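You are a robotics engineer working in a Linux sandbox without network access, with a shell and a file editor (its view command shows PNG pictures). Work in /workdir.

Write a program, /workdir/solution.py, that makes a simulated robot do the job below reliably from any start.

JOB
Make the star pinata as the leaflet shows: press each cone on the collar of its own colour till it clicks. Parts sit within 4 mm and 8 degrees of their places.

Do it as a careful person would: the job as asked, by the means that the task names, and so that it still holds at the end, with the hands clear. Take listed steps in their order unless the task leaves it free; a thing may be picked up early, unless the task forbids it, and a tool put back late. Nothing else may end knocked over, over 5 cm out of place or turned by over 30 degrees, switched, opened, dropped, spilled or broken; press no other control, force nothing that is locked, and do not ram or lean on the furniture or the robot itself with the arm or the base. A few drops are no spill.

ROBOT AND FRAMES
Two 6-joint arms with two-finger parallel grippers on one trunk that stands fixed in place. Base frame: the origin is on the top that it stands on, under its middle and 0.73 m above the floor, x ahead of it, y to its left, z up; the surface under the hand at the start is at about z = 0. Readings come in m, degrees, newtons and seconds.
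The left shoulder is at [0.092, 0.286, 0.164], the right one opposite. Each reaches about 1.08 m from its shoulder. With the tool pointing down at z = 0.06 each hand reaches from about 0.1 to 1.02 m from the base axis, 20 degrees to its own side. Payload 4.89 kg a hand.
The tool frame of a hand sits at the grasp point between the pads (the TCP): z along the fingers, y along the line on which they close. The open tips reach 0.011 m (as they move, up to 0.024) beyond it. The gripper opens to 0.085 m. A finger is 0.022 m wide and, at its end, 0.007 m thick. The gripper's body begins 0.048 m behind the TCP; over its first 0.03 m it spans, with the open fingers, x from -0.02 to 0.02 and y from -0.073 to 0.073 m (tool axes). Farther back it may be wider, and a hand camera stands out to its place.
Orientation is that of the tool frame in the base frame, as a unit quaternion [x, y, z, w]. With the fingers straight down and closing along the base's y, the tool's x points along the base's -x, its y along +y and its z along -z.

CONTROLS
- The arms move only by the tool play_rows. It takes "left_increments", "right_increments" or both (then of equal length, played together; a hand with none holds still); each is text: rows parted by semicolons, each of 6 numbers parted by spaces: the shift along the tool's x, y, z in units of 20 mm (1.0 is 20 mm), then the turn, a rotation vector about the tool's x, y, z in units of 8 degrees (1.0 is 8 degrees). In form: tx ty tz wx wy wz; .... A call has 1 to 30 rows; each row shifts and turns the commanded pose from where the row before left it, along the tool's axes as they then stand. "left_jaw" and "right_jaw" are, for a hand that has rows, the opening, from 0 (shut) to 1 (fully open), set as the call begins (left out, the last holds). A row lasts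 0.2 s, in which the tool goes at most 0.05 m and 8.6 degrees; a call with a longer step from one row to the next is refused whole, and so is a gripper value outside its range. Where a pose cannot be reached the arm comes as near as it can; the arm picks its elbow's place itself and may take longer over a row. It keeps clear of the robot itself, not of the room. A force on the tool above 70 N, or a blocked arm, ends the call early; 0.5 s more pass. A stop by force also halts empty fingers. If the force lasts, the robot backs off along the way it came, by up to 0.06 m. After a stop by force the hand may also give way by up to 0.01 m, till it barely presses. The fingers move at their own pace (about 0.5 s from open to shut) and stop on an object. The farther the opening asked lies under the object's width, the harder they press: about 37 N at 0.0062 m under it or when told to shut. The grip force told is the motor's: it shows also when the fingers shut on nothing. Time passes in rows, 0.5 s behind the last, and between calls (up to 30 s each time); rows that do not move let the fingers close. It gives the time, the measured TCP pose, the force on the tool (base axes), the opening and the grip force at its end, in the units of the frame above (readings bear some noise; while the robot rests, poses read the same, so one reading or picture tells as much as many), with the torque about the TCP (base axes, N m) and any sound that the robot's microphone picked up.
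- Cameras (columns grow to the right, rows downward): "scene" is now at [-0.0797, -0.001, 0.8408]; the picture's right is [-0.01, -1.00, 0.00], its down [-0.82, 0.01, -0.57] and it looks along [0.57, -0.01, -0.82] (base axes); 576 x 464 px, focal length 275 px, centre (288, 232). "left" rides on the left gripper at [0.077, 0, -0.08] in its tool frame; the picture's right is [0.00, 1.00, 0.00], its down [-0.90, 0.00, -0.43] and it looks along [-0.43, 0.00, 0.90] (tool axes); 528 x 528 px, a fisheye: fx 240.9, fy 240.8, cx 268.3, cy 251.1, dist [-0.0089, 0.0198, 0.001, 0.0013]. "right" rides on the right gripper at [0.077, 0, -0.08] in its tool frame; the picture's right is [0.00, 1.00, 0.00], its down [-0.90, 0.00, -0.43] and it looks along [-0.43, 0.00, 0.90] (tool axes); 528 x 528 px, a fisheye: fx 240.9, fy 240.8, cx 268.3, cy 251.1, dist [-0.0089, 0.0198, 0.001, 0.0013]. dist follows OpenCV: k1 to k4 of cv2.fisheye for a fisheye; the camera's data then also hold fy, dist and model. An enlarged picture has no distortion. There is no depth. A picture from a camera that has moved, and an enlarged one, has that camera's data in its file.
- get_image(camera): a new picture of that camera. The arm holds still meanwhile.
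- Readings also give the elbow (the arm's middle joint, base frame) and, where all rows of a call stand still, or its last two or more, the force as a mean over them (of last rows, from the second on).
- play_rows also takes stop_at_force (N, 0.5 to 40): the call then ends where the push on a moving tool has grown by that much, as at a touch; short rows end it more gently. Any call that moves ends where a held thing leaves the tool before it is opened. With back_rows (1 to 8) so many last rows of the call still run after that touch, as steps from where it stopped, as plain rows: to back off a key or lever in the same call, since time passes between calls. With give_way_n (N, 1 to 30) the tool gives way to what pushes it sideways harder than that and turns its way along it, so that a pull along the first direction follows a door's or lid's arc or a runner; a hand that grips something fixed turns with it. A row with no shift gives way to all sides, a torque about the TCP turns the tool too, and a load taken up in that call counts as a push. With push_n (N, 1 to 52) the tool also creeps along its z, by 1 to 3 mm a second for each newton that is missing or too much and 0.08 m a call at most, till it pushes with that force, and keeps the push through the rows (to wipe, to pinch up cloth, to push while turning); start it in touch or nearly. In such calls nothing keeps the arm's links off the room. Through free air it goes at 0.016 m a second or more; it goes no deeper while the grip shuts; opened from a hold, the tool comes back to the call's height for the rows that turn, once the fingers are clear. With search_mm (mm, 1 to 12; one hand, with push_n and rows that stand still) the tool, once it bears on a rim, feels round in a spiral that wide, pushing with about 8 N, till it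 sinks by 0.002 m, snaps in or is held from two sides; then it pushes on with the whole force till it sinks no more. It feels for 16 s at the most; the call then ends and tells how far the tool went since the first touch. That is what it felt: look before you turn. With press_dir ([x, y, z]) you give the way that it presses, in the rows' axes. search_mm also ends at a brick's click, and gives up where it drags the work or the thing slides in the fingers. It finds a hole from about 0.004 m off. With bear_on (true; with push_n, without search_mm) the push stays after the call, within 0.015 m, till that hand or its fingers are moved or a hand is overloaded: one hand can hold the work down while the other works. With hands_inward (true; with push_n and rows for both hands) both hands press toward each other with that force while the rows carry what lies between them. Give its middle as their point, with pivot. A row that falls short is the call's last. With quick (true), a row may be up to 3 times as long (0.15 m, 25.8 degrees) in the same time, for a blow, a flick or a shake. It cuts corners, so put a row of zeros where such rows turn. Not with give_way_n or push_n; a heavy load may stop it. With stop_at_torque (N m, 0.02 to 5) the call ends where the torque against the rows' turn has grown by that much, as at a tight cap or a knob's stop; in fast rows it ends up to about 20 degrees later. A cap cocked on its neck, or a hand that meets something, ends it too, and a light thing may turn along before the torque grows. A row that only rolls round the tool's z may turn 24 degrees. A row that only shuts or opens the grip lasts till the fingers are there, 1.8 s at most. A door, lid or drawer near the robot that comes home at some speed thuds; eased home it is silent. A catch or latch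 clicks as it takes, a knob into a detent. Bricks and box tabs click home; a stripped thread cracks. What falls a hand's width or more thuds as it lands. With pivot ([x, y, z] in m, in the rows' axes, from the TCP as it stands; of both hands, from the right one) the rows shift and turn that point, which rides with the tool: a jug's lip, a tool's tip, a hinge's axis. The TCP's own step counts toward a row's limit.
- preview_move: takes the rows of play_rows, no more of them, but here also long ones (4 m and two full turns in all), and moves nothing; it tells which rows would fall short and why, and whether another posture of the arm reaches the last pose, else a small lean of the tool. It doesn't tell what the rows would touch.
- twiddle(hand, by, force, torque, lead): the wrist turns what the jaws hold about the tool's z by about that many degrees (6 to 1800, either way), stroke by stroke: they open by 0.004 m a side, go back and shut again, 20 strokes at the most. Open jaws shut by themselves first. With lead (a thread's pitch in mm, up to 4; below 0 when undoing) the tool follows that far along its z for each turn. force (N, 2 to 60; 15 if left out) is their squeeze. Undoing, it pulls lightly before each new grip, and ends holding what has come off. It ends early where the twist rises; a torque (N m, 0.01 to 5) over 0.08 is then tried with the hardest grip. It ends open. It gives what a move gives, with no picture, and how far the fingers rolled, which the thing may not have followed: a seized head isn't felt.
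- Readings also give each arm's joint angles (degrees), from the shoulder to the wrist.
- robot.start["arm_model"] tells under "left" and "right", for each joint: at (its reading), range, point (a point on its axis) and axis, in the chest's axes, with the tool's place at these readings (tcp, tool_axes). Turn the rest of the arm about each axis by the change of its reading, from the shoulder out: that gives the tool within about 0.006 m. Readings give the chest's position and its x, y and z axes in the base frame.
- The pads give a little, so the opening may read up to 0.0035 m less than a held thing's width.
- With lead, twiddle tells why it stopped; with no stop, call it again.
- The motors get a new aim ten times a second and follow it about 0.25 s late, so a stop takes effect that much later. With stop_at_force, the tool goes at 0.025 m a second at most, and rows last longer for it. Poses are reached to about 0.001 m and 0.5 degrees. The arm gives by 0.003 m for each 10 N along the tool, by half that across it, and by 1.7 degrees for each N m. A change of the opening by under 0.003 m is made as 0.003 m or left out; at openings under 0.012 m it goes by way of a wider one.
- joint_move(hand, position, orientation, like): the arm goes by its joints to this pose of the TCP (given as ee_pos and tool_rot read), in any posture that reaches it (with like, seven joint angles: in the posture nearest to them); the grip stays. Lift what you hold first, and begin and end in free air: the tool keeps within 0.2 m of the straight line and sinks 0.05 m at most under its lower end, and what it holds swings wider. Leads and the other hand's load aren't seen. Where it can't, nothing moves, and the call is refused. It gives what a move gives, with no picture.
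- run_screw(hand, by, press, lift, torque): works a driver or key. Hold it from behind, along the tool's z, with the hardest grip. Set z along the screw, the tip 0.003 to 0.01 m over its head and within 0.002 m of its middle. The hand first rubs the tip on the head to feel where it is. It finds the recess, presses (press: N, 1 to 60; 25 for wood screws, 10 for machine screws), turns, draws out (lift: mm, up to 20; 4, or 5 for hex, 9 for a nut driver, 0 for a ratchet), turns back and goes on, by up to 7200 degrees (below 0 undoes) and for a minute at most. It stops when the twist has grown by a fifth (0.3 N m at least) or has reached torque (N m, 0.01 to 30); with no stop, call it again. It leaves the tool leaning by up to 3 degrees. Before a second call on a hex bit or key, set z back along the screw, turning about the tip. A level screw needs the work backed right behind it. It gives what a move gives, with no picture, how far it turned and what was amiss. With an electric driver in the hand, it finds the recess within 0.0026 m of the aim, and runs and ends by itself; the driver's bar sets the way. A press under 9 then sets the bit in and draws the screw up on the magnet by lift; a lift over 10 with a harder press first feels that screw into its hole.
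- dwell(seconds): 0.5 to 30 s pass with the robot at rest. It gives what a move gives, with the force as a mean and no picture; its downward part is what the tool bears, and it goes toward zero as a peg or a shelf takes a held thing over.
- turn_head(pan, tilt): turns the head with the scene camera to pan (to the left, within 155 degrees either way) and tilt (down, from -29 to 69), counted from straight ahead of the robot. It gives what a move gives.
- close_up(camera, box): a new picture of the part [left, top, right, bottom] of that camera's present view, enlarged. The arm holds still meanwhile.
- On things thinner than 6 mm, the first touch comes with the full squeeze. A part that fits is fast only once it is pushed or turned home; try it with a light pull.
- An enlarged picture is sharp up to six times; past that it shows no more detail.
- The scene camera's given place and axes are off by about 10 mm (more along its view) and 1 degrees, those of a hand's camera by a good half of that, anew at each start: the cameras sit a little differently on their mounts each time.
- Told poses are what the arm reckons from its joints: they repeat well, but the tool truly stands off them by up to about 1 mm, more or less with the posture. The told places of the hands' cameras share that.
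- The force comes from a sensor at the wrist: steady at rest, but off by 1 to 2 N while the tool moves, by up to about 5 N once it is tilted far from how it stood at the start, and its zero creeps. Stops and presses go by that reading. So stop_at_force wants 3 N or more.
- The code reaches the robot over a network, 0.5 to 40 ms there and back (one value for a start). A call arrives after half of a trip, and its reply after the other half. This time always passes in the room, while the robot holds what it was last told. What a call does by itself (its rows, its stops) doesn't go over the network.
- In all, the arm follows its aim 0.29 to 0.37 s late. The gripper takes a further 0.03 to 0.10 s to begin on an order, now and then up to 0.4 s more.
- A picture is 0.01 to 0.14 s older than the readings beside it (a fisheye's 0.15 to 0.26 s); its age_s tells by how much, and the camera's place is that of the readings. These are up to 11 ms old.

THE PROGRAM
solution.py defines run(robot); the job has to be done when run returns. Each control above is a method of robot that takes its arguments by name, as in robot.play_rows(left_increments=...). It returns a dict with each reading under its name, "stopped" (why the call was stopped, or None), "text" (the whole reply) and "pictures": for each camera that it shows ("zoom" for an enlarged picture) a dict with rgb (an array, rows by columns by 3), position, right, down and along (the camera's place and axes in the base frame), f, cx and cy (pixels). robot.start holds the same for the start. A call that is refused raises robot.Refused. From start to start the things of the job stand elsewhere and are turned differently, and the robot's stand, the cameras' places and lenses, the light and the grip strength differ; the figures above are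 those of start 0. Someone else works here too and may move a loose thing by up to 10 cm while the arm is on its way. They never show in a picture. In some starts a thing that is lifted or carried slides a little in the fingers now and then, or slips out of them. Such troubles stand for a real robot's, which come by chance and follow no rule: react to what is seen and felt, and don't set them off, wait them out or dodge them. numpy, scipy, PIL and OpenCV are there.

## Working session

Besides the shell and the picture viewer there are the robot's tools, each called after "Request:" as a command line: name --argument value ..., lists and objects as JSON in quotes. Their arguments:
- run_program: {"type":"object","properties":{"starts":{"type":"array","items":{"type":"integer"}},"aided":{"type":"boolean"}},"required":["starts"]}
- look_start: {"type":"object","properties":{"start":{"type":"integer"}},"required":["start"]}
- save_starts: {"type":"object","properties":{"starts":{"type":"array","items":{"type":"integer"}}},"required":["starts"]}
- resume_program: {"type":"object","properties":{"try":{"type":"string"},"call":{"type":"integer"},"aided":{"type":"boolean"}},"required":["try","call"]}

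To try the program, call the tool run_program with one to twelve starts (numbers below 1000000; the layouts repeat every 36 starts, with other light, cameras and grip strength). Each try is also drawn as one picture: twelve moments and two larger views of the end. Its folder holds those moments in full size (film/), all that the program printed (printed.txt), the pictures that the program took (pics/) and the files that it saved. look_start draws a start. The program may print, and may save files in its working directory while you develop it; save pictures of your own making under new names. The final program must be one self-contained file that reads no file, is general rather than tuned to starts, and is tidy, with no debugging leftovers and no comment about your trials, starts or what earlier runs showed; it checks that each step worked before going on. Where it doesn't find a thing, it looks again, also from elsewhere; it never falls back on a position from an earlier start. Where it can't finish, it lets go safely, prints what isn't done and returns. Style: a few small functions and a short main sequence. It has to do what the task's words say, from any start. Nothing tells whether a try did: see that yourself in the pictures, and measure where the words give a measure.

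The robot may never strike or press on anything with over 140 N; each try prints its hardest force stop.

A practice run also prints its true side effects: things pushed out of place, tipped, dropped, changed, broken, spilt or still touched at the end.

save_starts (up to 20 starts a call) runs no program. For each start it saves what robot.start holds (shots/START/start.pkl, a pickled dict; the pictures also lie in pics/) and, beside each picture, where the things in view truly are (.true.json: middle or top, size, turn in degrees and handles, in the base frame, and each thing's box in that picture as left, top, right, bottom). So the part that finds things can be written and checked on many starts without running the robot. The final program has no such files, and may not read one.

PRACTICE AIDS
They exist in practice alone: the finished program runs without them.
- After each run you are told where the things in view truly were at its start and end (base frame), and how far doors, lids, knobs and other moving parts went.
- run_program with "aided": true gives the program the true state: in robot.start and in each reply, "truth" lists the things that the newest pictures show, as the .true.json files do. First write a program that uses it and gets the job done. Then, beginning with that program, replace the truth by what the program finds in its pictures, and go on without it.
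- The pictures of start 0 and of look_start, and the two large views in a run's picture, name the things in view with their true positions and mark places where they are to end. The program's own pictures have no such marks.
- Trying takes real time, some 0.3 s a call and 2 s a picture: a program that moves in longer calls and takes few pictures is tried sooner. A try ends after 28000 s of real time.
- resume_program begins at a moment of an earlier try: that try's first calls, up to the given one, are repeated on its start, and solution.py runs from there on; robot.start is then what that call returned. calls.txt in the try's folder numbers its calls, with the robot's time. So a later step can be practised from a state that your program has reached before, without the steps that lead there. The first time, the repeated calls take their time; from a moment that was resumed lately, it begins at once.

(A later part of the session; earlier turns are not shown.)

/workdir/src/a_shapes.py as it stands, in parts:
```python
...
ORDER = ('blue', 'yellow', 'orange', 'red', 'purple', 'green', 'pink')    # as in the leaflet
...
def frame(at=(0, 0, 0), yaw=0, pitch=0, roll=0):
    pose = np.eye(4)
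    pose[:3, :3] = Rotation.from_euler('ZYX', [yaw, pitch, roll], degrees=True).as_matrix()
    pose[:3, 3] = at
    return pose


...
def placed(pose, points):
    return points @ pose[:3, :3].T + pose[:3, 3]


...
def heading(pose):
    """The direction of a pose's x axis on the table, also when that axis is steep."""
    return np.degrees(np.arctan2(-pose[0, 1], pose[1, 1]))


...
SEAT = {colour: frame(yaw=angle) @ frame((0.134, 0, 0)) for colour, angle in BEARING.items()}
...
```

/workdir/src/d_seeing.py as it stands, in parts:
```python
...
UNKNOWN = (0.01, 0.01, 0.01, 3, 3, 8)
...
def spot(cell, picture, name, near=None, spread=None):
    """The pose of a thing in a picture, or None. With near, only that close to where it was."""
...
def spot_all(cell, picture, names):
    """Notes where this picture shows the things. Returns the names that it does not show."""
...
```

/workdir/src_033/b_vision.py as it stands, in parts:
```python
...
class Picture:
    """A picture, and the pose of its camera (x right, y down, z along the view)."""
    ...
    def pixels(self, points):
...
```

```bash
cd /workdir && cat src/a_shapes.py src/b_vision.py
```

```text
"""Makes the star pinata: presses each of seven cones onto the collar of its colour.

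For a side cone the ball is turned so that the collar faces the nearer hand; the other hand
holds the ball from the opposite side. The pink cone goes on top last, against the board.
Lengths are in metres, angles in degrees, and poses are 4 x 4 matrices in the base frame.
"""
from itertools import product

import cv2
import numpy as np
from numpy.linalg import inv, norm
from scipy.ndimage import map_coordinates
from scipy.optimize import least_squares
from scipy.spatial import cKDTree
from scipy.spatial.distance import cdist
from scipy.spatial.transform import Rotation

ORDER = ('blue', 'yellow', 'orange', 'red', 'purple', 'green', 'pink')    # as in the leaflet
SIDE = {'left': 1, 'right': -1}
OTHER = {'left': 'right', 'right': 'left'}
UP = np.array([0.0, 0.0, 1.0])


class Trouble(Exception):
    """A step did not work out; it may be tried again."""


# ---------------------------------------------------------------- geometry

def frame(at=(0, 0, 0), yaw=0, pitch=0, roll=0):
    pose = np.eye(4)
    pose[:3, :3] = Rotation.from_euler('ZYX', [yaw, pitch, roll], degrees=True).as_matrix()
    pose[:3, 3] = at
    return pose


def moved(pose, shift, turn=(0, 0, 0)):
    """The pose shifted, and turned about its own origin by a rotation vector."""
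    new = pose.copy()
    new[:3, :3] = Rotation.from_rotvec(turn, degrees=True).as_matrix() @ pose[:3, :3]
    new[:3, 3] += shift
    return new


def placed(pose, points):
    return points @ pose[:3, :3].T + pose[:3, 3]


def unit(vectors):
    return vectors / np.maximum(norm(vectors, axis=-1, keepdims=True), 1e-9)


def wrapped(angle):
    return (angle + 180) % 360 - 180


def heading(pose):
    """The direction of a pose's x axis on the table, also when that axis is steep."""
    return np.degrees(np.arctan2(-pose[0, 1], pose[1, 1]))


def apart(a, b):
    """The distance between two poses and the angle between their x axes."""
    return norm(a[:3, 3] - b[:3, 3]), np.degrees(np.arccos(np.clip(a[:3, 0] @ b[:3, 0], -1, 1)))


def close_to(a, b, distance, angle):
    return all(np.less(apart(a, b), (distance, angle)))


def levelled(pose):
    """The same origin and x axis, with the y axis level."""
    x, y, z = pose[:3, 0]
    return frame(pose[:3, 3], np.degrees(np.arctan2(y, x)), -np.degrees(np.arcsin(z)))


def line(a, b, step, long_way=False):
    """Poses from a to b along a straight line, each within a row's reach of the last."""
    swing = wrapped(heading(b) - heading(a))
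    swing -= long_way * np.copysign(360, swing)
    swung = moved(a, 0, swing * UP)
    tilt = Rotation.from_matrix(b[:3, :3] @ swung[:3, :3].T).as_rotvec(degrees=True)
    shift = b[:3, 3] - a[:3, 3]
    count = int(max(norm(shift) / step, (abs(swing) + norm(tilt)) / 7.5)) + 1
    return [moved(moved(swung, t * shift, t * tilt), 0, (t - 1) * swing * UP)
            for t in np.arange(1, count + 1) / count]


def route(start, goal, step, rise, bulge, long_way):
    """Poses that lead up, across and down; the way across may bulge away from the robot."""
    top = max(start[2, 3], goal[2, 3]) + rise
    up, over = [moved(pose, (top - pose[2, 3]) * UP) for pose in (start, goal)]
    across = line(up, over, step, long_way)
    if bulge:
        middle = moved(across[(len(across) - 1) // 2], (bulge, 0, 0))
        across = line(up, middle, step) + line(middle, over, step)
    return line(start, up, step) + across + line(over, goal, step)


# ---------------------------------------------------------------- the things

def profile(*corners):
    """(x, radius) points of a turned shape, from corners in mm from a cone's mouth."""
    corners = (np.array(corners) - [55, 0]) / 1000
    pieces = [np.linspace(a, b, int(norm(b - a) / 0.004) + 1, endpoint=False)
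              for a, b in zip(corners, corners[1:])]
    return np.vstack(pieces + [corners[-1]])


def rings(shape, count=24):
    """The surface of a turned shape: one ring of points around the x axis for each row."""
    angle = np.arange(count) * 2 * np.pi / count
    x, radius = shape[:, :1], shape[:, 1:]
    return np.stack([x + 0 * angle, radius * np.cos(angle), radius * np.sin(angle)], -1)


def grid(*axes):
    return np.array(list(product(*axes)), float)


# A cone's origin is where it is gripped, 55 mm from its mouth; its x axis points to the tip.
MOUTH = np.array([-0.055, 0, 0])
FOIL = profile((13.5, 23.6), (110, 5.3))
CONE = profile((0, 27.5), (13.5, 25.5), (111, 5), (131, 8))
COLLAR = profile((2, 23.0), (25, 18.7), (28, 15.5), (28, 13))
FLANK = np.linspace(COLLAR[0], COLLAR[5], 12)    # what a cone before a collar leaves in view
BALL_RADIUS, BALL_HEIGHT, STAR_RADIUS = 0.0735, 0.068, 0.21
BEARING = dict(red=0, yellow=60, blue=120, orange=180, green=240, purple=300)
SEAT = {colour: frame(yaw=angle) @ frame((0.134, 0, 0)) for colour, angle in BEARING.items()}
SEAT['pink'] = frame((0, 0, 0.1185), pitch=-90)
BOARD_TOP = 0.009
# The leaflet's origin is the middle of its foot. On its face, z runs up from the lower edge.
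FACE = frame((0.0965, 0, 0), pitch=-30)
FACE_HEIGHT = 0.303
# Where the cradles hold their cones, from the middle of the board's top.
CRADLES = [frame((x, 0.2825 * side, 0.028), 90 * side) for x in (-0.06, 0.03, 0.12) for side in (1, -1)]
FOOTPRINT = dict(board=(0.18, 0.37), leaflet=(0.0965, 0.21))    # half of the depth and the width


def parts_of(name, seated):
    """The coloured parts of the ball or a cone, as (colour, pose on the thing, shape)."""
    if name != 'ball':
        return [(name, np.eye(4), FOIL)]
    return [(c, seat, FOIL if c in seated else COLLAR) for c, seat in SEAT.items()]


def surface_of(name, seated):
    """Points that cover a thing's surface, in its own frame."""
    if name == 'leaflet':
        face = placed(FACE, grid([0], np.linspace(-0.21, 0.21, 43), np.linspace(0, FACE_HEIGHT, 31)))
        props = [np.linspace((-0.085, y, 0), (-0.03, y, 0.22), 20) for y in (-0.126, 0.126)]
        return np.vstack([face] + props)
    if name != 'ball':
        return rings(CONE, 16)[::2].reshape(-1, 3)
    body = BALL_RADIUS * unit(grid(*[np.linspace(-1, 1, 10)] * 3))
    return np.vstack([body] + [placed(seat, rings(CONE if c in seated else COLLAR).reshape(-1, 3))
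                               for c, seat in SEAT.items()])


def border(name, margin):
    """Points around the outline of the board or the leaflet, this far outside it."""
    half_x, half_y = np.add(FOOTPRINT[name], margin)
    steps = np.linspace(-0.9, 0.9, 13)
    foot = np.vstack([grid([-1, 1], steps, [0]), grid(steps, [-1, 1], [0])]) * [half_x, half_y, 0]
    face = placed(FACE, grid([0], [-half_y, half_y], (steps + 1) / 2 * FACE_HEIGHT))
    return np.vstack([foot, face]) if name == 'leaflet' else foot


def marks_of(name, seated):
    """How a thing looks, roughly: (colour, points on or beside it, weight of a match)."""
    if name in FOOTPRINT:
        return [('warm', border(name, margin), -np.sign(margin))
                for margin in (-0.012, -0.004, 0.004, 0.012)]
    marks = []
    for colour, pose, shape in parts_of(name, seated):
        rows = shape[1::4] if shape is FOIL else shape[1:6:2]
        on = [(x, k * r, 0) for x, r in rows for k in (-0.6, 0, 0.6)]
        off = [(x, k * (r + 0.012), 0) for x, r in rows for k in (-1, 1)]
        marks += [(colour, placed(pose, np.array(on)), 1 / len(rows)),
                  (colour, placed(pose, np.array(off)), -0.7 / len(rows))]
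    if name != 'ball':
        marks.append((name, rings(profile((7, 26.5)))[0, 4:9], -0.15))    # the white frill
    return marks


# ---------------------------------------------------------------- pictures

# Hue from, to; saturation from, to.
COLOURS = dict(red=(-6, 13, 0.58, 2), orange=(13, 30, 0.68, 2), yellow=(32, 60, 0.74, 2),
               green=(90, 146, 0.4, 2), blue=(208, 245, 0.43, 2), purple=(252, 316, 0.35, 2),
               pink=(319, 355, 0.45, 2))


def sampled(image, pixels):
    return map_coordinates(image, [pixels[..., 1], pixels[..., 0]], order=1)


class Picture:
    """A picture, and the pose of its camera (x right, y down, z along the view)."""

    def __init__(self, data, mount):
        told = np.eye(4)
        told[:3] = np.array([data[k] for k in ('right', 'down', 'along', 'position')]).T
        self.data, self.pose, self.masks = data, told @ mount, {}
        smooth = cv2.GaussianBlur(data['rgb'].astype(np.float32) / 255, (0, 0), 0.8)
        self.hsv = cv2.cvtColor(smooth, cv2.COLOR_RGB2HSV)
        self.channels = cv2.split(np.sqrt(smooth))

    def pixels(self, points):
        local = placed(inv(self.pose), points)
        across, depth = local[..., :2], local[..., 2:]
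        if self.data.get('model') == 'fisheye':
            angle = np.arctan2(norm(across, axis=-1, keepdims=True), depth)
            flat = unit(across) * angle * np.polyval([*self.data['dist'][::-1], 1], angle ** 2)
        else:
            flat = across / np.maximum(depth, 1e-3)
        return flat * self.data['f'] + [self.data['cx'], self.data['cy']]

    def shows(self, pixels):
        return ((pixels > 5) & (pixels < np.array(self.hsv.shape[1::-1]) - 6)).all(-1)

    def shades(self, pixels):
        return np.stack([sampled(channel, pixels) for channel in self.channels], -1)

    def match(self, colour, pixels):
        """How well the picture has this colour at these pixels, from 0 to 1."""
        if colour not in self.masks:
            hue, saturation, value = cv2.split(self.hsv)
            if colour == 'warm':    # like wood or card, unlike the blue table
                inside = saturation * np.cos(np.radians(hue - 35)) / 0.6
            else:
                low, high, pale, strong = COLOURS[colour]
                inside = np.min([((high - low) / 2 - abs(wrapped(hue - (low + high) / 2))) / 4,
                                 (saturation - pale) / 0.08, (strong - saturation) / 0.08,
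                                 (value - 0.06) / 0.04], axis=0)
            self.masks[colour] = np.clip(inside + 0.5, 0, 1)
        return sampled(self.masks[colour], pixels)

    def blank(self, points):
        """Paints over what these points span, so that it matches no colour."""
        hull = cv2.convexHull(self.pixels(points).clip(-2000, 2000).astype(np.int32))
        cv2.fillConvexPoly(self.hsv, hull, (0, 0, 0))
        self.masks = {}


def scores(picture, marks, places):
    """How well the marks match at each place (x, y, z, yaw); 1 is a full match."""
    cos, sin = np.cos(np.radians(places[:, 3:])), np.sin(np.radians(places[:, 3:]))
    total = 0
    for colour, points, weight in marks:
        x, y, z = points.T
        turned = np.stack([cos * x - sin * y, sin * x + cos * y, 0 * cos + z], -1)
        total += weight * picture.match(colour, picture.pixels(turned + places[:, None, :3])).sum(1)
    return total / sum(weight * len(points) for _, points, weight in marks if weight > 0)


def search(picture, marks, guess, spans):
    """The best level pose, and its score, within spans (x, y, yaw) of a guess."""
    best, steps = np.r_[guess[:3, 3], heading(guess)], np.array([0.012, 0.012, min(12, spans[2] / 4)])
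    for _ in range(2):
        x, y, yaw = [np.arange(-span, span + step / 2, step) for span, step in zip(spans, steps)]
        places = best + grid(x, y, [0], yaw)
        found = scores(picture, marks, places)
        best, spans, steps = places[found.argmax()], steps * 1.25, steps / 4
    return frame(best[:3], best[3]), found.max()


def outline(shape, eye):
    """Points where a turned shape's colour ends as seen from eye, and the way outward at each."""
    surface = rings(shape, 48)
    points, along = surface[:-1], np.diff(surface, axis=0)
    around = np.cross([1, 0, 0], points)
    normal = np.cross(around, along)
    facing = (unit(normal) * unit(eye - points)).sum(-1)
    front = facing > 0
    flank = (front != np.roll(front, 1, 1)) & (abs(facing) <= abs(np.roll(facing, 1, 1)))
    flank |= (front != np.roll(front, -1, 1)) & (abs(facing) < abs(np.roll(facing, -1, 1)))
    rim, frill = np.zeros_like(front), np.zeros_like(front)
    rim[1:] = (front[1:] != front[:-1]) & ~flank[1:]
    frill[0] = (facing[0] > 0.3) & (shape is FOIL)
    tangent = np.where(flank[..., None], along, around)
    outward = unit(np.cross(tangent, eye - points))
    outward *= np.sign((outward * np.where(frill[..., None], -along, normal)).sum(-1))[..., None]
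    return points[flank | rim | frill], outward[flank | rim | frill]


def edge_offsets(picture, colour, pixels, normals, reach):
    """How far along each normal the colour ends in a sharp edge (nan for none), in pixels."""
    def across(offsets):
        return pixels[:, None] + offsets[:, None] * unit(normals)[:, None]

    scale = np.median(norm(normals, axis=1))
    width = max(2, int(reach * scale))
    offsets = np.arange(-width, width + 1)
    # Near its outline, foil mirrors other colours; so its own is sought over a band.
    band = np.linspace(1.5, 2 + 0.005 * scale, 5)
    inside = np.max([picture.match(colour, across(offsets - k)) for k in band], axis=0)
    outside = np.max([picture.match(colour, across(offsets + k + 1)) for k in band], axis=0)
    shades = picture.shades(across(np.arange(-width - 2, width + 3)))
    steps = norm(shades[:, 2:] - shades[:, :-2], axis=2)
    before, step, after = steps[:, :-2], steps[:, 1:-1], steps[:, 2:]
    merit = np.sqrt(step) * (step >= np.maximum(before, after)) * inside * (1 - 0.75 * outside)
    best = np.arange(len(merit)), (merit * (1 - 0.3 * abs(offsets) / width)).argmax(1)
    between = (after - before) / (4 * step - 2 * before - 2 * after + 1e-9)
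    return np.where(merit[best] > 0.1, (offsets + between)[best], np.nan)


def find_edges(picture, parts, pose, reach):
    """Looks for the parts' outlines within reach of where the pose puts them.

    Returns, for each outline point in view: the point, the pixel where its edge was found,
    the edge's normal (in metres for a pixel) and whether there was an edge at all.
    """
    eye, found = placed(inv(pose), picture.pose[:3, 3]), []
    for colour, seat, shape in parts:
        points, outward = outline(shape, placed(inv(seat), eye))
        points, beside = placed(seat, points), placed(seat, points + 0.001 * outward)
        pixels = picture.pixels(placed(pose, points))
        normals = (picture.pixels(placed(pose, beside)) - pixels) / 0.001
        ray = unit(eye - points)
        behind = ((points * ray).sum(1) < 0) & (norm(np.cross(points, ray), axis=1) < BALL_RADIUS)
        seen = picture.shows(pixels) & ~(behind & (len(parts) > 1))
        if seen.any():
            points, pixels, normals = points[seen], pixels[seen], normals[seen]
            offsets = edge_offsets(picture, colour, pixels, normals, reach)
            found.append((points, pixels + np.nan_to_num(offsets)[:, None] * unit(normals),
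                          normals / (normals ** 2).sum(1, keepdims=True), ~np.isnan(offsets)))
    return [np.concatenate(column) for column in zip(*found)]


def fit(picture, parts, guess, spread):
    """The pose that lays the parts' outlines on the picture's, and the share that agrees.

    spread tells how far the guess may be off: along its own x, y, z, then about them.
    """
    def pose_at(change):
        return guess @ moved(np.eye(4), *np.split(change * spread, 2))

    def gaps(change):
        return ((picture.pixels(placed(pose_at(change), points)) - pixels) * normals).sum(1)

    change = np.zeros(6)
    for reach in (0.014, 0.01, 0.007, 0.005, 0.003, 0.002, 0.0015):
        edges = find_edges(picture, parts, pose_at(change), reach)
        if not edges:
            return guess, 0
        points, pixels, normals, real = edges
        blur = np.maximum(reach / 3, norm(normals, axis=1))
        weight = real * np.sqrt(60 / max(60, real.sum()))
        change = least_squares(lambda c: np.r_[weight * np.arctan(gaps(c) / blur), c], change, max_nfev=10).x
    return pose_at(change), (real & (abs(gaps(change)) < 1.2 * blur)).sum() / max(len(real), 20)
```

```bash
cd /workdir && cat src/c_cell.py
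```

```text
# ---------------------------------------------------------------- the robot

DOWN = frame(pitch=180)    # fingers down, camera on the side of -x
OPEN = 0.066    # wide enough for a collar, and to see a cone between the fingers
NARROW = 0.05    # just wide enough for a cone that was measured from close by
BASE = {hand: np.array([0.06, 0.42 * side, 0.164]) for hand, side in SIDE.items()}
MAST = grid([-0.03, 0.03], [-0.03, 0.03], np.arange(0, 0.9, 0.02))
# Spheres (x, y, z, radius) in the tool's frame: camera, the box opposite, palm, knuckles.
GRIPPER = np.array([(0.075, 0, -0.09, 0.026), (-0.035, 0, -0.096, 0.022), (0, 0, -0.075, 0.026),
                    (0, 0.042, -0.06, 0.022), (0, -0.042, -0.06, 0.022)])
# Spheres that fill a cone: a wreath in its mouth, and a row along its axis.
HELD = np.vstack([np.c_[rings(profile((8, 19)), 8)[0], np.full(8, 0.009)],
                  [(x, 0, 0, radius + 0.001) for x, radius in CONE[6::3]]])


def arm_spheres(hand, tool):
    """Spheres that cover an arm, and a measure of its room to the limits of its joints."""
    side, base, axis = SIDE[hand], BASE[hand], tool[:3, 2]
    wrist = tool[:3, 3] - 0.242 * axis
    x, y, _ = wrist - base
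    pan = np.arctan2(y, x) + side * np.arcsin(min(1, 0.134 / np.hypot(x, y)))
    out = np.array([np.cos(pan), np.sin(pan), 0])
    inward = side * np.cross(out, UP)
    link = unit(side * np.cross(inward, axis))
    knee = wrist - 0.1 * link
    ahead, above = (knee - base) @ out, (knee - base) @ UP
    span = np.hypot(ahead, above)
    rise = np.arctan2(above, ahead) + np.arccos(min(1, (0.027 + span ** 2) / (0.85 * span)))
    shoulder = base + 0.138 * inward
    elbow = shoulder + 0.425 * (np.cos(rise) * out + np.sin(rise) * UP)
    links = [(shoulder, elbow), (elbow + 0.03 * inward, elbow - 0.131 * inward),
             (elbow - 0.131 * inward, knee - 0.127 * inward), (knee - 0.16 * inward, knee),
             (knee - 0.035 * link, wrist), (wrist - 0.03 * axis, tool[:3, 3] - 0.125 * axis)]
    centres = np.vstack([np.linspace(a, b, int(norm(b - a) / 0.03) + 2) for a, b in links])
    roll = np.degrees(np.arccos(np.clip(-tool[:3, 0] @ link, -1, 1)))
    room = min(span - 0.19, 0.79 - span, np.hypot(x, y) - 0.16, norm(elbow[:2]) - 0.195,
               (168 - roll) * 0.005, (0.9 - abs(axis @ inward)) * 0.2)
    return np.c_[centres, np.full(len(centres), 0.048)], room


def leaflet_gap(hand, tool, leaflet):
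    """How far an arm, with the wide housing of its shoulder, stays from the leaflet stand."""
    arm, points = arm_spheres(hand, tool)[0], placed(leaflet, surface_of('leaflet', ()))
    inward, offsets = unit(arm[0, :3] - BASE[hand]), points - arm[0, :3]
    housing = np.maximum(offsets @ inward - 0.088, norm(np.cross(offsets, inward), axis=1) - 0.07)
    return min(housing.min(), (cdist(arm[:, :3], points).min(1) - arm[:, 3]).min())


class Cell:
    """The robot, with what it knows about the things before it."""

    def __init__(self, robot):
        self.robot, self.reading, self.heard = robot, dict(robot.start), ''
        self.things, self.seated, self.held = {}, [], {}
        self.mounts = {camera: np.eye(4) for camera in robot.start['pictures']}
        self.first_tool = {hand: self.tool(hand) for hand in SIDE}

    def tool(self, hand):
        pose = frame(self.reading[hand + '_ee_pos'])
        pose[:3, :3] = Rotation.from_quat(self.reading[hand + '_tool_rot']).as_matrix()
        return pose

    def force(self, hand):
        return np.array(self.reading[hand + '_force'])

    def opening(self, hand):
        return self.reading[hand + '_gripper_width']

    def grip_force(self, hand):
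        return self.reading[hand + '_gripper_force']

    def surface(self, name):
        return placed(self.things[name], surface_of(name, self.seated))

    def photo(self, camera, points=None):
        """A new picture: the whole view, or the part with these points, enlarged."""
        if points is None:
            return Picture(self.robot.get_image(camera=camera)['pictures'][camera], self.mounts[camera])
        first = Picture(self.robot.start['pictures'][camera], self.mounts[camera])
        if camera in SIDE:
            points = placed(self.first_tool[camera] @ inv(self.tool(camera)), points)
        pixels = first.pixels(points).clip(20, np.array(first.hsv.shape[1::-1]) - 20)
        box = np.r_[pixels.min(0) - 12, pixels.max(0) + 12].astype(int).tolist()
        return Picture(self.robot.close_up(camera=camera, box=box)['pictures']['zoom'], self.mounts[camera])

    def play(self, hand, path=(), opening=None, **options):
        """Leads a hand through these poses and lets it settle. Tells why it stopped, if it did."""
        poses = [self.tool(hand), *path]
        steps = [inv(a) @ b for a, b in zip(poses, poses[1:])] + [np.eye(4)] * 2
        rows = [np.r_[s[:3, 3] / 0.02, Rotation.from_matrix(s[:3, :3]).as_rotvec(degrees=True) / 8]
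                for s in steps]
        if opening is not None:
            options[hand + '_jaw'] = float(np.clip(opening / 0.085, 0, 1))
        for part in np.array_split(rows, (len(rows) + 29) // 30):
            options[hand + '_increments'] = '; '.join(' '.join(f'{v:.4f}' for v in row) for row in part)
            reply = self.robot.play_rows(**options)
            self.reading.update(reply)
            self.heard += str(reply.get('heard') or '')
            if reply['stopped']:
                break
        return reply['stopped']

    def jaws(self, hand, opening):
        self.play(hand, [self.tool(hand)] * 2, opening)

    def follow(self, hand, path, opening=None):
        stopped = self.play(hand, path, opening)
        if hand in self.held and not stopped and self.grip_force(hand) < 10:    # it slid and got loose
            self.jaws(hand, self.opening(hand) - 0.005)
        if stopped or not close_to(self.tool(hand), path[-1], 0.008, 4):
            raise Trouble(f'the {hand} hand did not get there ({stopped or "out of reach"})')

    def move(self, hand, goal, step=0.02, opening=None):
        self.follow(hand, line(self.tool(hand), goal, step), opening)

    def shift(self, hand, by, step=0.02):
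        return self.play(hand, line(self.tool(hand), moved(self.tool(hand), by), step))

    def feel(self, hand, goal):
        """Goes to the goal gently, ending at a touch. Tells how far short it stayed."""
        self.play(hand, line(self.tool(hand), goal, 0.005), stop_at_force=6)
        return apart(self.tool(hand), goal)[0]

    def clearance(self, hand, opening=None, without=()):
        """A function that tells how far the arm stays from everything over some tool poses."""
        names = set(self.things) - {'board', *without}
        tree = cKDTree(np.vstack([MAST] + [self.surface(name) for name in names]))
        other, _ = arm_spheres(OTHER[hand], self.tool(OTHER[hand]))
        other = np.vstack([other, np.c_[placed(self.tool(OTHER[hand]), GRIPPER[:, :3]), GRIPPER[:, 3]]])
        half = (opening or self.opening(hand)) / 2 + 0.006
        local = np.vstack([GRIPPER, grid([0], [-half, half], [0.01, -0.01, -0.03], [0.011])])
        if hand in self.held:
            local = np.vstack([local, np.c_[placed(self.held[hand][1], HELD[:, :3]), HELD[:, 3]]])

        def at(tool):
            arm, room = arm_spheres(hand, tool)
            spheres = np.vstack([arm, np.c_[placed(tool, local[:, :3]), local[:, 3]]])
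            centres, radii = spheres[:, :3], spheres[:, 3]
            gaps = np.minimum(tree.query(centres)[0], (cdist(centres, other[:, :3]) - other[:, 3]).min(1))
            over_board = (centres[:, 2] - radii - BOARD_TOP)[:len(arm) + len(GRIPPER)]
            return min(room, (gaps - radii).min(), over_board.min())
        return lambda *tools: min(map(at, tools))

    def travel(self, hand, goal, opening=None):
        """Goes up, across and down to the goal, by the shortest route that is safe."""
        start, clear, best = self.tool(hand), self.clearance(hand, opening), (np.inf,)
        step = 0.02 if hand in self.held else 0.035
        for bulge, rise, long_way in product((0, 0.1), (0, 0.025, 0.05, 0.08, 0.12, 0.17), (False, True)):
            detour = 0.001 * (rise + bulge) + 0.0001 * long_way
            if detour < best[0]:
                path = route(start, goal, step, rise, bulge, long_way)
                gaps = np.array([clear(pose) for pose in path])
                risk = (np.maximum(0.02 - gaps, 0) ** 2).sum()
                best = min(best, (detour + risk, gaps.min(), path), key=lambda option: option[0])
        if best[1] < min(0, clear(start)) - 0.008:
            raise Trouble(f'the {hand} hand has no clear way')
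        self.follow(hand, best[2], opening)


def choose(options, clearance, enough=0.015):
    """The first option with enough clearance, or else the one with the most."""
    return max(options, key=lambda option: min(clearance(option), enough))
```

View /workdir/runs/035_start1042/pics/010_zoom.png

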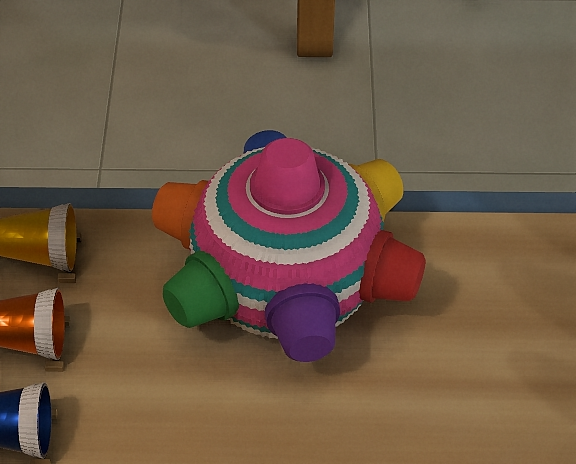

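```bash
cd /workdir && cat dev/rp.py; cat dev/ev.py; cat dev/hooks.py; cat runs/035_start1042/pics/010_zoom.json; ls dev shots | head -120
```

```text
exec(open('dev/ev.py').read()); exec(''.join(open(f).read() for f in sorted(glob.glob('src/[c-e]_*.py'))))
def cell_at(r):
    class Rb: start=pickle.load(open('shots/26/start.pkl','rb'))
    c=Cell(Rb); c.things=dict(r['things']); c.held=dict(r['held']); c.seated=list(r['seated'])
    for h in SIDE: c.reading[h+'_ee_pos']=r['tool'][h][:3,3]; c.reading[h+'_tool_rot']=Rotation.from_matrix(r['tool'][h][:3,:3]).as_quat(); c.reading[h+'_gripper_width']=0.04
    return c
import sys, json, pickle, time, os
src=open('src/a_shapes.py').read()+open('src/b_vision.py').read()
exec(src)
from PIL import Image
def truth(i):
    T={}
    for c in ['scene','left','right']:
        for t in json.load(open(f'shots/{i}/pics/000_{c}.true.json'))['things']: T[t['name'].replace(' cone','').replace('pinata ','')]=t
    return T
def draw(pic,items,scale=1):
    im=np.ascontiguousarray(pic.data['rgb']).copy()
    if scale!=1: im=cv2.resize(im,None,fx=scale,fy=scale,interpolation=cv2.INTER_CUBIC)
    dot=lambda p,c: cv2.circle(im,tuple(int(v) for v in np.round((p+0.5)*scale-0.5).clip(-9,9999)),1,c,-1)
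    for name,pose,seated in items:
        if name in('leaflet','board'):
            for col,P,w in marks_of(name,()):
                if w>0:
                    for p in pic.pixels(placed(pose,P)): dot(p,(255,0,0) if col!='table' else (0,255,0))
            continue
        try: pts,px,n,real=find_edges(pic,parts_of(name,seated),pose,0.002)
        except Trouble: continue
        for p,q,r in zip(pic.pixels(placed(pose,pts)),px,real):
            dot(p,(255,255,255) if r else (0,0,0))
            if r and norm(p-q)>1: dot(q,(0,255,255))
    return im
import glob
def records(run):
    d='runs/'+run; R=pickle.load(open(d+'/rec.pkl','rb'))
    fs=[f for f in sorted(glob.glob(d+'/pics/*.png'),key=lambda f:int(os.path.basename(f).split('_')[0])) if not os.path.basename(f).startswith('000')]
    assert len(fs)==len(R),(len(fs),len(R))
    for r,f in zip(R,fs): r['file']=f
    return R
def pic_of(r): return Picture({**r['data'],'rgb':np.array(Image.open(r['file']).convert('RGB'))},r['mount'])
def sheet(ims,cols,size=640,out='m.png'):
    W=Image.new('RGB',(cols*size,size*((len(ims)+cols-1)//cols)))
    for i,m in enumerate(ims):
        m=Image.fromarray(m); k=size/max(m.size); W.paste(m.resize((int(m.size[0]*k),int(m.size[1]*k)),Image.LANCZOS),(size*(i%cols),size*(i//cols)))
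    W.save(out)
def drawfits(r,scale=2):
    pic=pic_of(r); im=cv2.resize(pic.data['rgb'],None,fx=scale,fy=scale,interpolation=cv2.INTER_CUBIC)
    dot=lambda p,c: cv2.circle(im,tuple(int(v) for v in np.round((p+0.5)*scale-0.5).clip(-9,9999)),2,c,-1)
    best={}
    for f in r['fits']:
        if f[0] not in best or f[5]>best[f[0]][5]: best[f[0]]=f
    for name,parts,guess,spread,pose,share in best.values():
        pts,px,n,real=find_edges(pic,[(c,s,shp(foil)) for c,s,foil in parts],pose,0.003)[:4]
        for p,q,ok in zip(pic.pixels(placed(pose,pts)),px,real):
            dot(p,(255,255,255) if ok else (0,0,0))
            if ok and norm(p-q)>1: dot(q,(0,255,255))
    cv2.putText(im,'%s %s'%(os.path.basename(r['file']),r['who']),(5,30),0,1,(255,255,0),2)
    return im
def shp(f): return globals()[f] if isinstance(f,str) else FOIL if f else COLLAR


# ================================================================ development hooks
import sys, pickle, time, traceback
_log=open('debug.txt','w'); _rec=[]; _S=dict(truth={},n=0,cell=None)
def L(*a): print('%5.0f'%_S['cell'].reading['t'],*a,file=_log,flush=True)
def _f(v,k=1000,d=1): return '('+','.join('%.*f'%(d,x*k) for x in np.ravel(v))+')'
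class _Proxy:
    def __init__(s,r): s._r=r; s.start=r.start; s.Refused=r.Refused
    def __getattr__(s,n):
        def call(**k):
            o=getattr(s._r,n)(**k); _S['n']+=1
            if o.get('truth'): _S['truth']={t['name'].replace(' cone','').replace('pinata ',''):t for t in o['truth']}
            x={k2:v for k2,v in o.items() if not any(k2.startswith(p) for p in ['left_','right_','chest','head ','head','pictures','stopped','text','truth']) and k2 not in('t','stops so far') and 'allow' not in k2 and v!=''}
            if o.get('heard'): x['heard']=o['heard']
            if o['stopped'] or (x and x!=_S.get('x')): L('   #%d'%_S['n'],str(o['stopped']).split('; the comm')[0],x)
            _S['x']=x
            return o
        return call
_photo=Cell.photo
def photo(self,camera,points=None):
    p=_photo(self,camera,points); p.idx=len(_rec); p.who=sys._getframe(1).f_code.co_name
    _rec.append(dict(who=p.who,camera=camera,data={k:v for k,v in p.data.items() if k!='rgb'},mount=self.mounts[camera],truth=_S['truth'],things=dict(self.things),seated=list(self.seated),held=dict(self.held),tool={h:self.tool(h) for h in SIDE},fits=[],call=_S['n']))
    return p
Cell.photo=photo
def _err(name,pose):
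    t=_S['truth'].get(name)
    if not t: return ''
    if name in ORDER:
        e=placed(pose,np.array([0.0104,0,0]))-t['centre']
        return 'err%s tilt %.1f/%s'%(_f(e),np.degrees(np.arccos(pose[2,0])),t.get('tilt'))
    return 'err%s yaw %.1f'%(_f((pose[:3,3]-t['centre'])[:3 if name=='ball' else 2]),wrapped(heading(pose)-t['yaw']+(0 if name=='ball' else 90)))
_fit=fit
def fit(picture,parts,guess,spread):
    pose,share=_fit(picture,parts,guess,spread); name=parts[0][0] if len(parts)==1 and parts[0][2] is FOIL else 'ball'
    _rec[picture.idx]['fits'].append((name,[(c,s,"FOIL" if sh is FOIL else "COLLAR" if sh is COLLAR else "FLANK") for c,s,sh in parts],guess,spread,pose,share))
    if sys._getframe(1).f_code.co_name not in('spot','<genexpr>','<listcomp>'):
        d=inv(guess)@pose
        L('  fit p%d'%picture.idx,picture.who,name,'%.2f'%share,'moved',_f(d[:3,3]),_f(Rotation.from_matrix(d[:3,:3]).as_rotvec(degrees=True),1),_err(name,pose))
    return pose,share
_spot=spot
def spot(cell,picture,name,*a,**k):
    pose=_spot(cell,picture,name,*a,**k); sh=[round(float(f[5]),2) for f in _rec[picture.idx]['fits'] if f[0]==name][-1:]
    if picture.who!='look_for' or name in FOOTPRINT and not cell.seated or pose is None or name=='pink' and not cell.seated: L('  spot p%d'%picture.idx,picture.who,name,sh,None if pose is None else _f(pose[:3,3],1000,0)+' %.0f '%heading(pose)+_err(name,pose))
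    return pose
spot.__name__='spot'
def _trace(n):
    f=globals()[n]
    def g(cell,*a,**k):
        L(n,*[x for x in a if isinstance(x,str)],'#%d'%_S['n'])
        try: r=f(cell,*a,**k)
        except Trouble as t: L('  TROUBLE in',n,t); raise
        if n=='grasp': L('  width',cell.opening(a[0]),cell.reading[a[0]+'_gripper_force'],'off',_f(cell.tool(a[0])[:3,3]-a[1][:3,3]),'F',cell.force(a[0]))
        if n=='calibrate':
            for c,m in cell.mounts.items(): L('  mount',c,_f(m[:3,3]),_f(Rotation.from_matrix(m[:3,:3]).as_rotvec(degrees=True),1,2))
            L('  ball',_err('ball',cell.things['ball']))
        return r
    globals()[n]=g
for _n in ['calibrate','grasp','carry_leaflet','pick_up','put_aside','turn_ball','hold_ball','line_up','push_home','check_seat','fit_cone','look_around','take_from_collar']: _trace(_n)
_shift=Cell.shift
def shift(self,hand,by,step=0.02):
    r=_shift(self,hand,by,step); who=sys._getframe(1).f_code.co_name
    if who in('push_home','relax'): L('   ',who,_f(self.tool(hand)[:3,3]),'F',self.force(hand),'other',self.force(OTHER[hand]),'w',self.opening(hand),self.reading[hand+'_gripper_force'])
    return r
Cell.shift=shift
_init=Cell.__init__
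def init(self,robot): _init(self,robot); _S['cell']=self
Cell.__init__=init
_run=run
def run(robot):
    t0=time.time()
    try: _run(_Proxy(robot))
    except Exception: L(traceback.format_exc()); raise
    finally:
        L('END calls',_S['n'],'pictures',len(_rec),'real %.0f'%(time.time()-t0)); pickle.dump(_rec,open('rec.pkl','wb'))
_jaws=Cell.jaws
def jaws(self,hand,opening):
    _jaws(self,hand,opening); who=sys._getframe(1).f_code.co_name
    if who=='squeeze': _S.setdefault('sq',[]).append('%.1f>%.1f@%.0f'%(opening*1000,self.opening(hand)*1000,self.grip_force(hand)))
    if who=='follow': L('  RETIGHTEN',self.opening(hand),self.grip_force(hand))
Cell.jaws=jaws
_sq=squeeze
def squeeze(cell,hand,width):
    _S['sq']=[]
    try: _sq(cell,hand,width)
    finally: L('  squeeze',*_S['sq'])
{"position": [-0.0745, 0.0014, 0.8469], "right": [0.0168, -0.9999, 0.0], "down": [-0.7778, -0.0131, -0.6284], "along": [0.6283, 0.0106, -0.7779], "f": 1309.4, "cx": 280.0, "cy": 368.0, "age_s": 0.044}dev:
allfake.sh
base.py
build.sh
clr.py
clr2.py
col.py
dbg1.py
dbg2.py
dbg3.py
depth.py
e1.py
e2.py
e3.py
e4.py
e5.py
ed.py
ev.py
fake.py
geo1.py
geo2.py
hooks.py
kin.py
layouts.pkl
leaf.py
leaf2.py
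leaf3.py
leaf4.py
leaf5.py
leaf6.py
mklay.py
mont.py
refit.py
respot.py
rp.py
show.py
sum.py
t1.py
x1.py
x2.py
x26.npy
x3.py

shots:
0
1
10
100
101
102
103
104
105
106
107
108
109
11
110
111
112
113
114
115
116
117
118
119
12
120
121
122
123
124
125
126
127
128
129
13
130
131
132
133
134
135
136
137
138
139
14
15
16
17
18
19
2
20
21
22
23
24
25
26
27
28
29
3
30
31
32
33
34
35
4
5
6
7
8
9
```

```bash
cd /workdir && cat > dev/off.py <<'EOF'
exec(open('dev/rp.py').read())
def load(run,name):
    d=json.load(open(f'runs/{run}/pics/{name}.json')); d['rgb']=np.array(Image.open(f'runs/{run}/pics/{name}.png').convert('RGB')); return Picture(d,np.eye(4))
class C:
    def __init__(s): s.things={}; s.seated=[]
EOF
cat > /tmp/a.py <<'EOF'
exec(open('dev/off.py').read())
run='035_start1042'
_fit=fit; _search=search
def fit(*a):
    r=_fit(*a); print('   fit',np.round(r[0][:3,3],4),round(heading(r[0]),1),round(r[1],2)); return r
def search(*a):
    r=_search(*a); print('   search',np.round(r[0][:3,3],4),round(heading(r[0]),1),round(r[1],2)); return r
c=C()
print(spot_all(c,load(run,'001_scene'),['board','leaflet']))
for n in ['005_zoom','006_left','008_right','009_scene']:
    print(n); print(spot_all(c,load(run,n),['ball']))
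print(c.things['ball'].round(3))
p=load(run,'010_zoom')
print(spot(c,p,'ball',0.06,UNKNOWN))
for col in ORDER:
    pts=placed(frame((0.626,0.005,0.068),-110)@SEAT[col],np.array([[-0.04,0,0]]))
    px=p.pixels(pts)[0]; print(col,px, p.hsv[int(px[1]),int(px[0])])
EOF
python3 /tmp/a.py
```

```text
   search [ 0.571 -0.068  0.009] -0.0 0.4
   search [ 0.211 -0.018  0.   ] -1.5 0.33
[]
005_zoom
   search [0.709 0.008 0.068] -111.0 0.65
   fit [0.6978 0.0046 0.0687] -111.4 0.36
['ball']
006_left
   search [0.52  0.293 0.068] 123.0 0.25
['ball']
008_right
   search [ 0.532 -0.226  0.068] -60.0 0.25
['ball']
009_scene
   search [0.706 0.011 0.068] -111.0 0.61
   fit [0.6936 0.0054 0.0688] -110.8 0.5
[]
[[-0.356  0.935 -0.002  0.694]
 [-0.935 -0.356  0.001  0.005]
 [-0.     0.002  1.     0.069]
 [ 0.     0.     0.     1.   ]]
   search [0.7056 0.0084 0.068 ] -111.0 0.67
   fit [0.6895 0.0071 0.0771] -114.2 0.29
None
blue [272.24047458 216.65659395] [346.41632     0.4917966   0.5346366]
yellow [378.18469244 245.32475895] [2.3761008  0.7506961  0.45310634]
orange [182.38654388 267.88650073] [67.515144   0.4473608  0.2947842]
red [402.62960647 330.59872708] [32.107803    0.4985411   0.44344464]
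purple [310.45763512 390.24196582] [32.39216     0.49123016  0.49122566]
green [195.89925864 355.82343113] [32.21633     0.49957457  0.43949577]
pink [290.91950258 228.73408758] [340.0291       0.66309786   0.6319989 ]
```

Request:
save_starts --starts '[1042]'

```text
shots/1042: start.pkl, pics/000_scene.true.json, pics/000_right.true.json, pics/000_left.true.json
```

View /workdir/runs/035_start1042/pics/005_zoom.png

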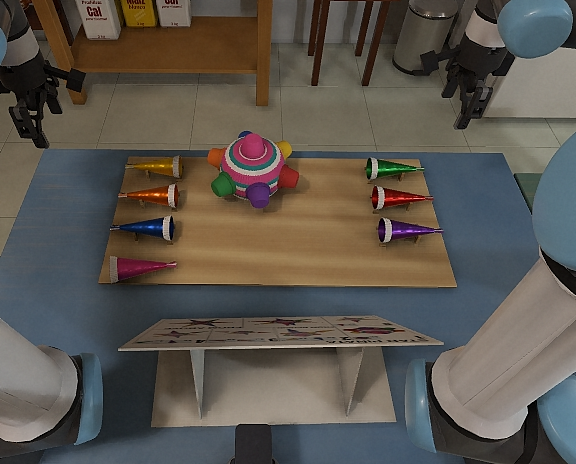

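```bash
cd /workdir && cat > /tmp/b.py <<'EOF'
exec(open('dev/off.py').read())
print(open('shots/1042/pics/000_scene.true.json').read()[:900])
res=[]
for i in sorted(int(x) for x in os.listdir('shots')):
    S=pickle.load(open(f'shots/{i}/start.pkl','rb')); p=Picture(S['pictures']['scene'],np.eye(4))
    T=json.load(open(f'shots/{i}/pics/000_scene.true.json'))['things']
    d=[]
    for t in T:
        if 'cone' in t['name'] and 'pink' not in t['name']:
            b=t['box']; d.append(np.array([(b[0]+b[2])/2,(b[1]+b[3])/2])-p.pixels(np.array([t['centre']]))[0])
    res.append((i,*np.degrees(np.mean(d,0)/p.data['f'])))
res=np.array(res); print(res[:,1:].mean(0),res[:,1:].std(0))
print(res[np.argsort(-np.abs(res[:,2]))[:10]].round(2)); print(res[np.argsort(-np.abs(res[:,1]))[:6]].round(2))
EOF
python3 /tmp/b.py
```

```text
{"time_s": 0.0, "things": [{"name": "pinata ball", "centre": [0.626, 0.005, 0.068], "size": [0.147, 0.147, 0.118], "yaw": -110.0, "tilt": 0, "foot_top_z": [0.009, 0.127], "box": [271, 191, 307, 226]}, {"name": "red cone", "centre": [0.565, -0.341, 0.037], "size": [0.055, 0.055, 0.131], "yaw": 90.0, "tilt": 90, "foot_top_z": [0.009, 0.064], "box": [356, 218, 391, 232]}, {"name": "yellow cone", "centre": [0.655, 0.245, 0.037], "size": [0.055, 0.055, 0.131], "yaw": 90.0, "tilt": 90, "foot_top_z": [0.009, 0.064], "box": [218, 201, 250, 214]}, {"name": "blue cone", "centre": [0.475, 0.245, 0.037], "size": [0.055, 0.055, 0.131], "yaw": 90.0, "tilt": 90, "foot_top_z": [0.009, 0.064], "box": [210, 235, 245, 249]}, {"name": "orange cone", "centre": [0.565, 0.245, 0.037], "size": [0.055, 0.055, 0.131], "yaw": 90.0, "tilt": 90, "foot_top_z": [0.009, 0.064], "box": [214, 217, 248, 230]}, {"name": "g
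[ 0.00628559 -0.04263146] [0.73231099 0.68238146]
[[ 1.042e+03 -9.000e-02 -2.470e+00]
 [ 1.200e+02 -9.500e-01 -1.760e+00]
 [ 1.030e+02  4.200e-01  1.310e+00]
 [ 1.100e+01 -2.400e-01 -1.260e+00]
 [ 1.360e+02  2.100e-01 -1.210e+00]
 [ 1.380e+02 -9.900e-01  1.190e+00]
 [ 1.050e+02  5.600e-01  1.160e+00]
 [ 1.070e+02 -1.090e+00 -1.070e+00]
 [ 7.000e+00  6.300e-01 -1.070e+00]
 [ 3.400e+01 -1.200e-01 -1.030e+00]]
[[ 1.19e+02  1.81e+00  5.10e-01]
 [ 1.20e+01 -1.54e+00 -2.00e-01]
 [ 1.00e+00 -1.52e+00 -3.50e-01]
 [ 1.40e+01 -1.46e+00  4.70e-01]
 [ 1.24e+02  1.43e+00  3.20e-01]
 [ 1.14e+02  1.29e+00  6.00e-02]]
```

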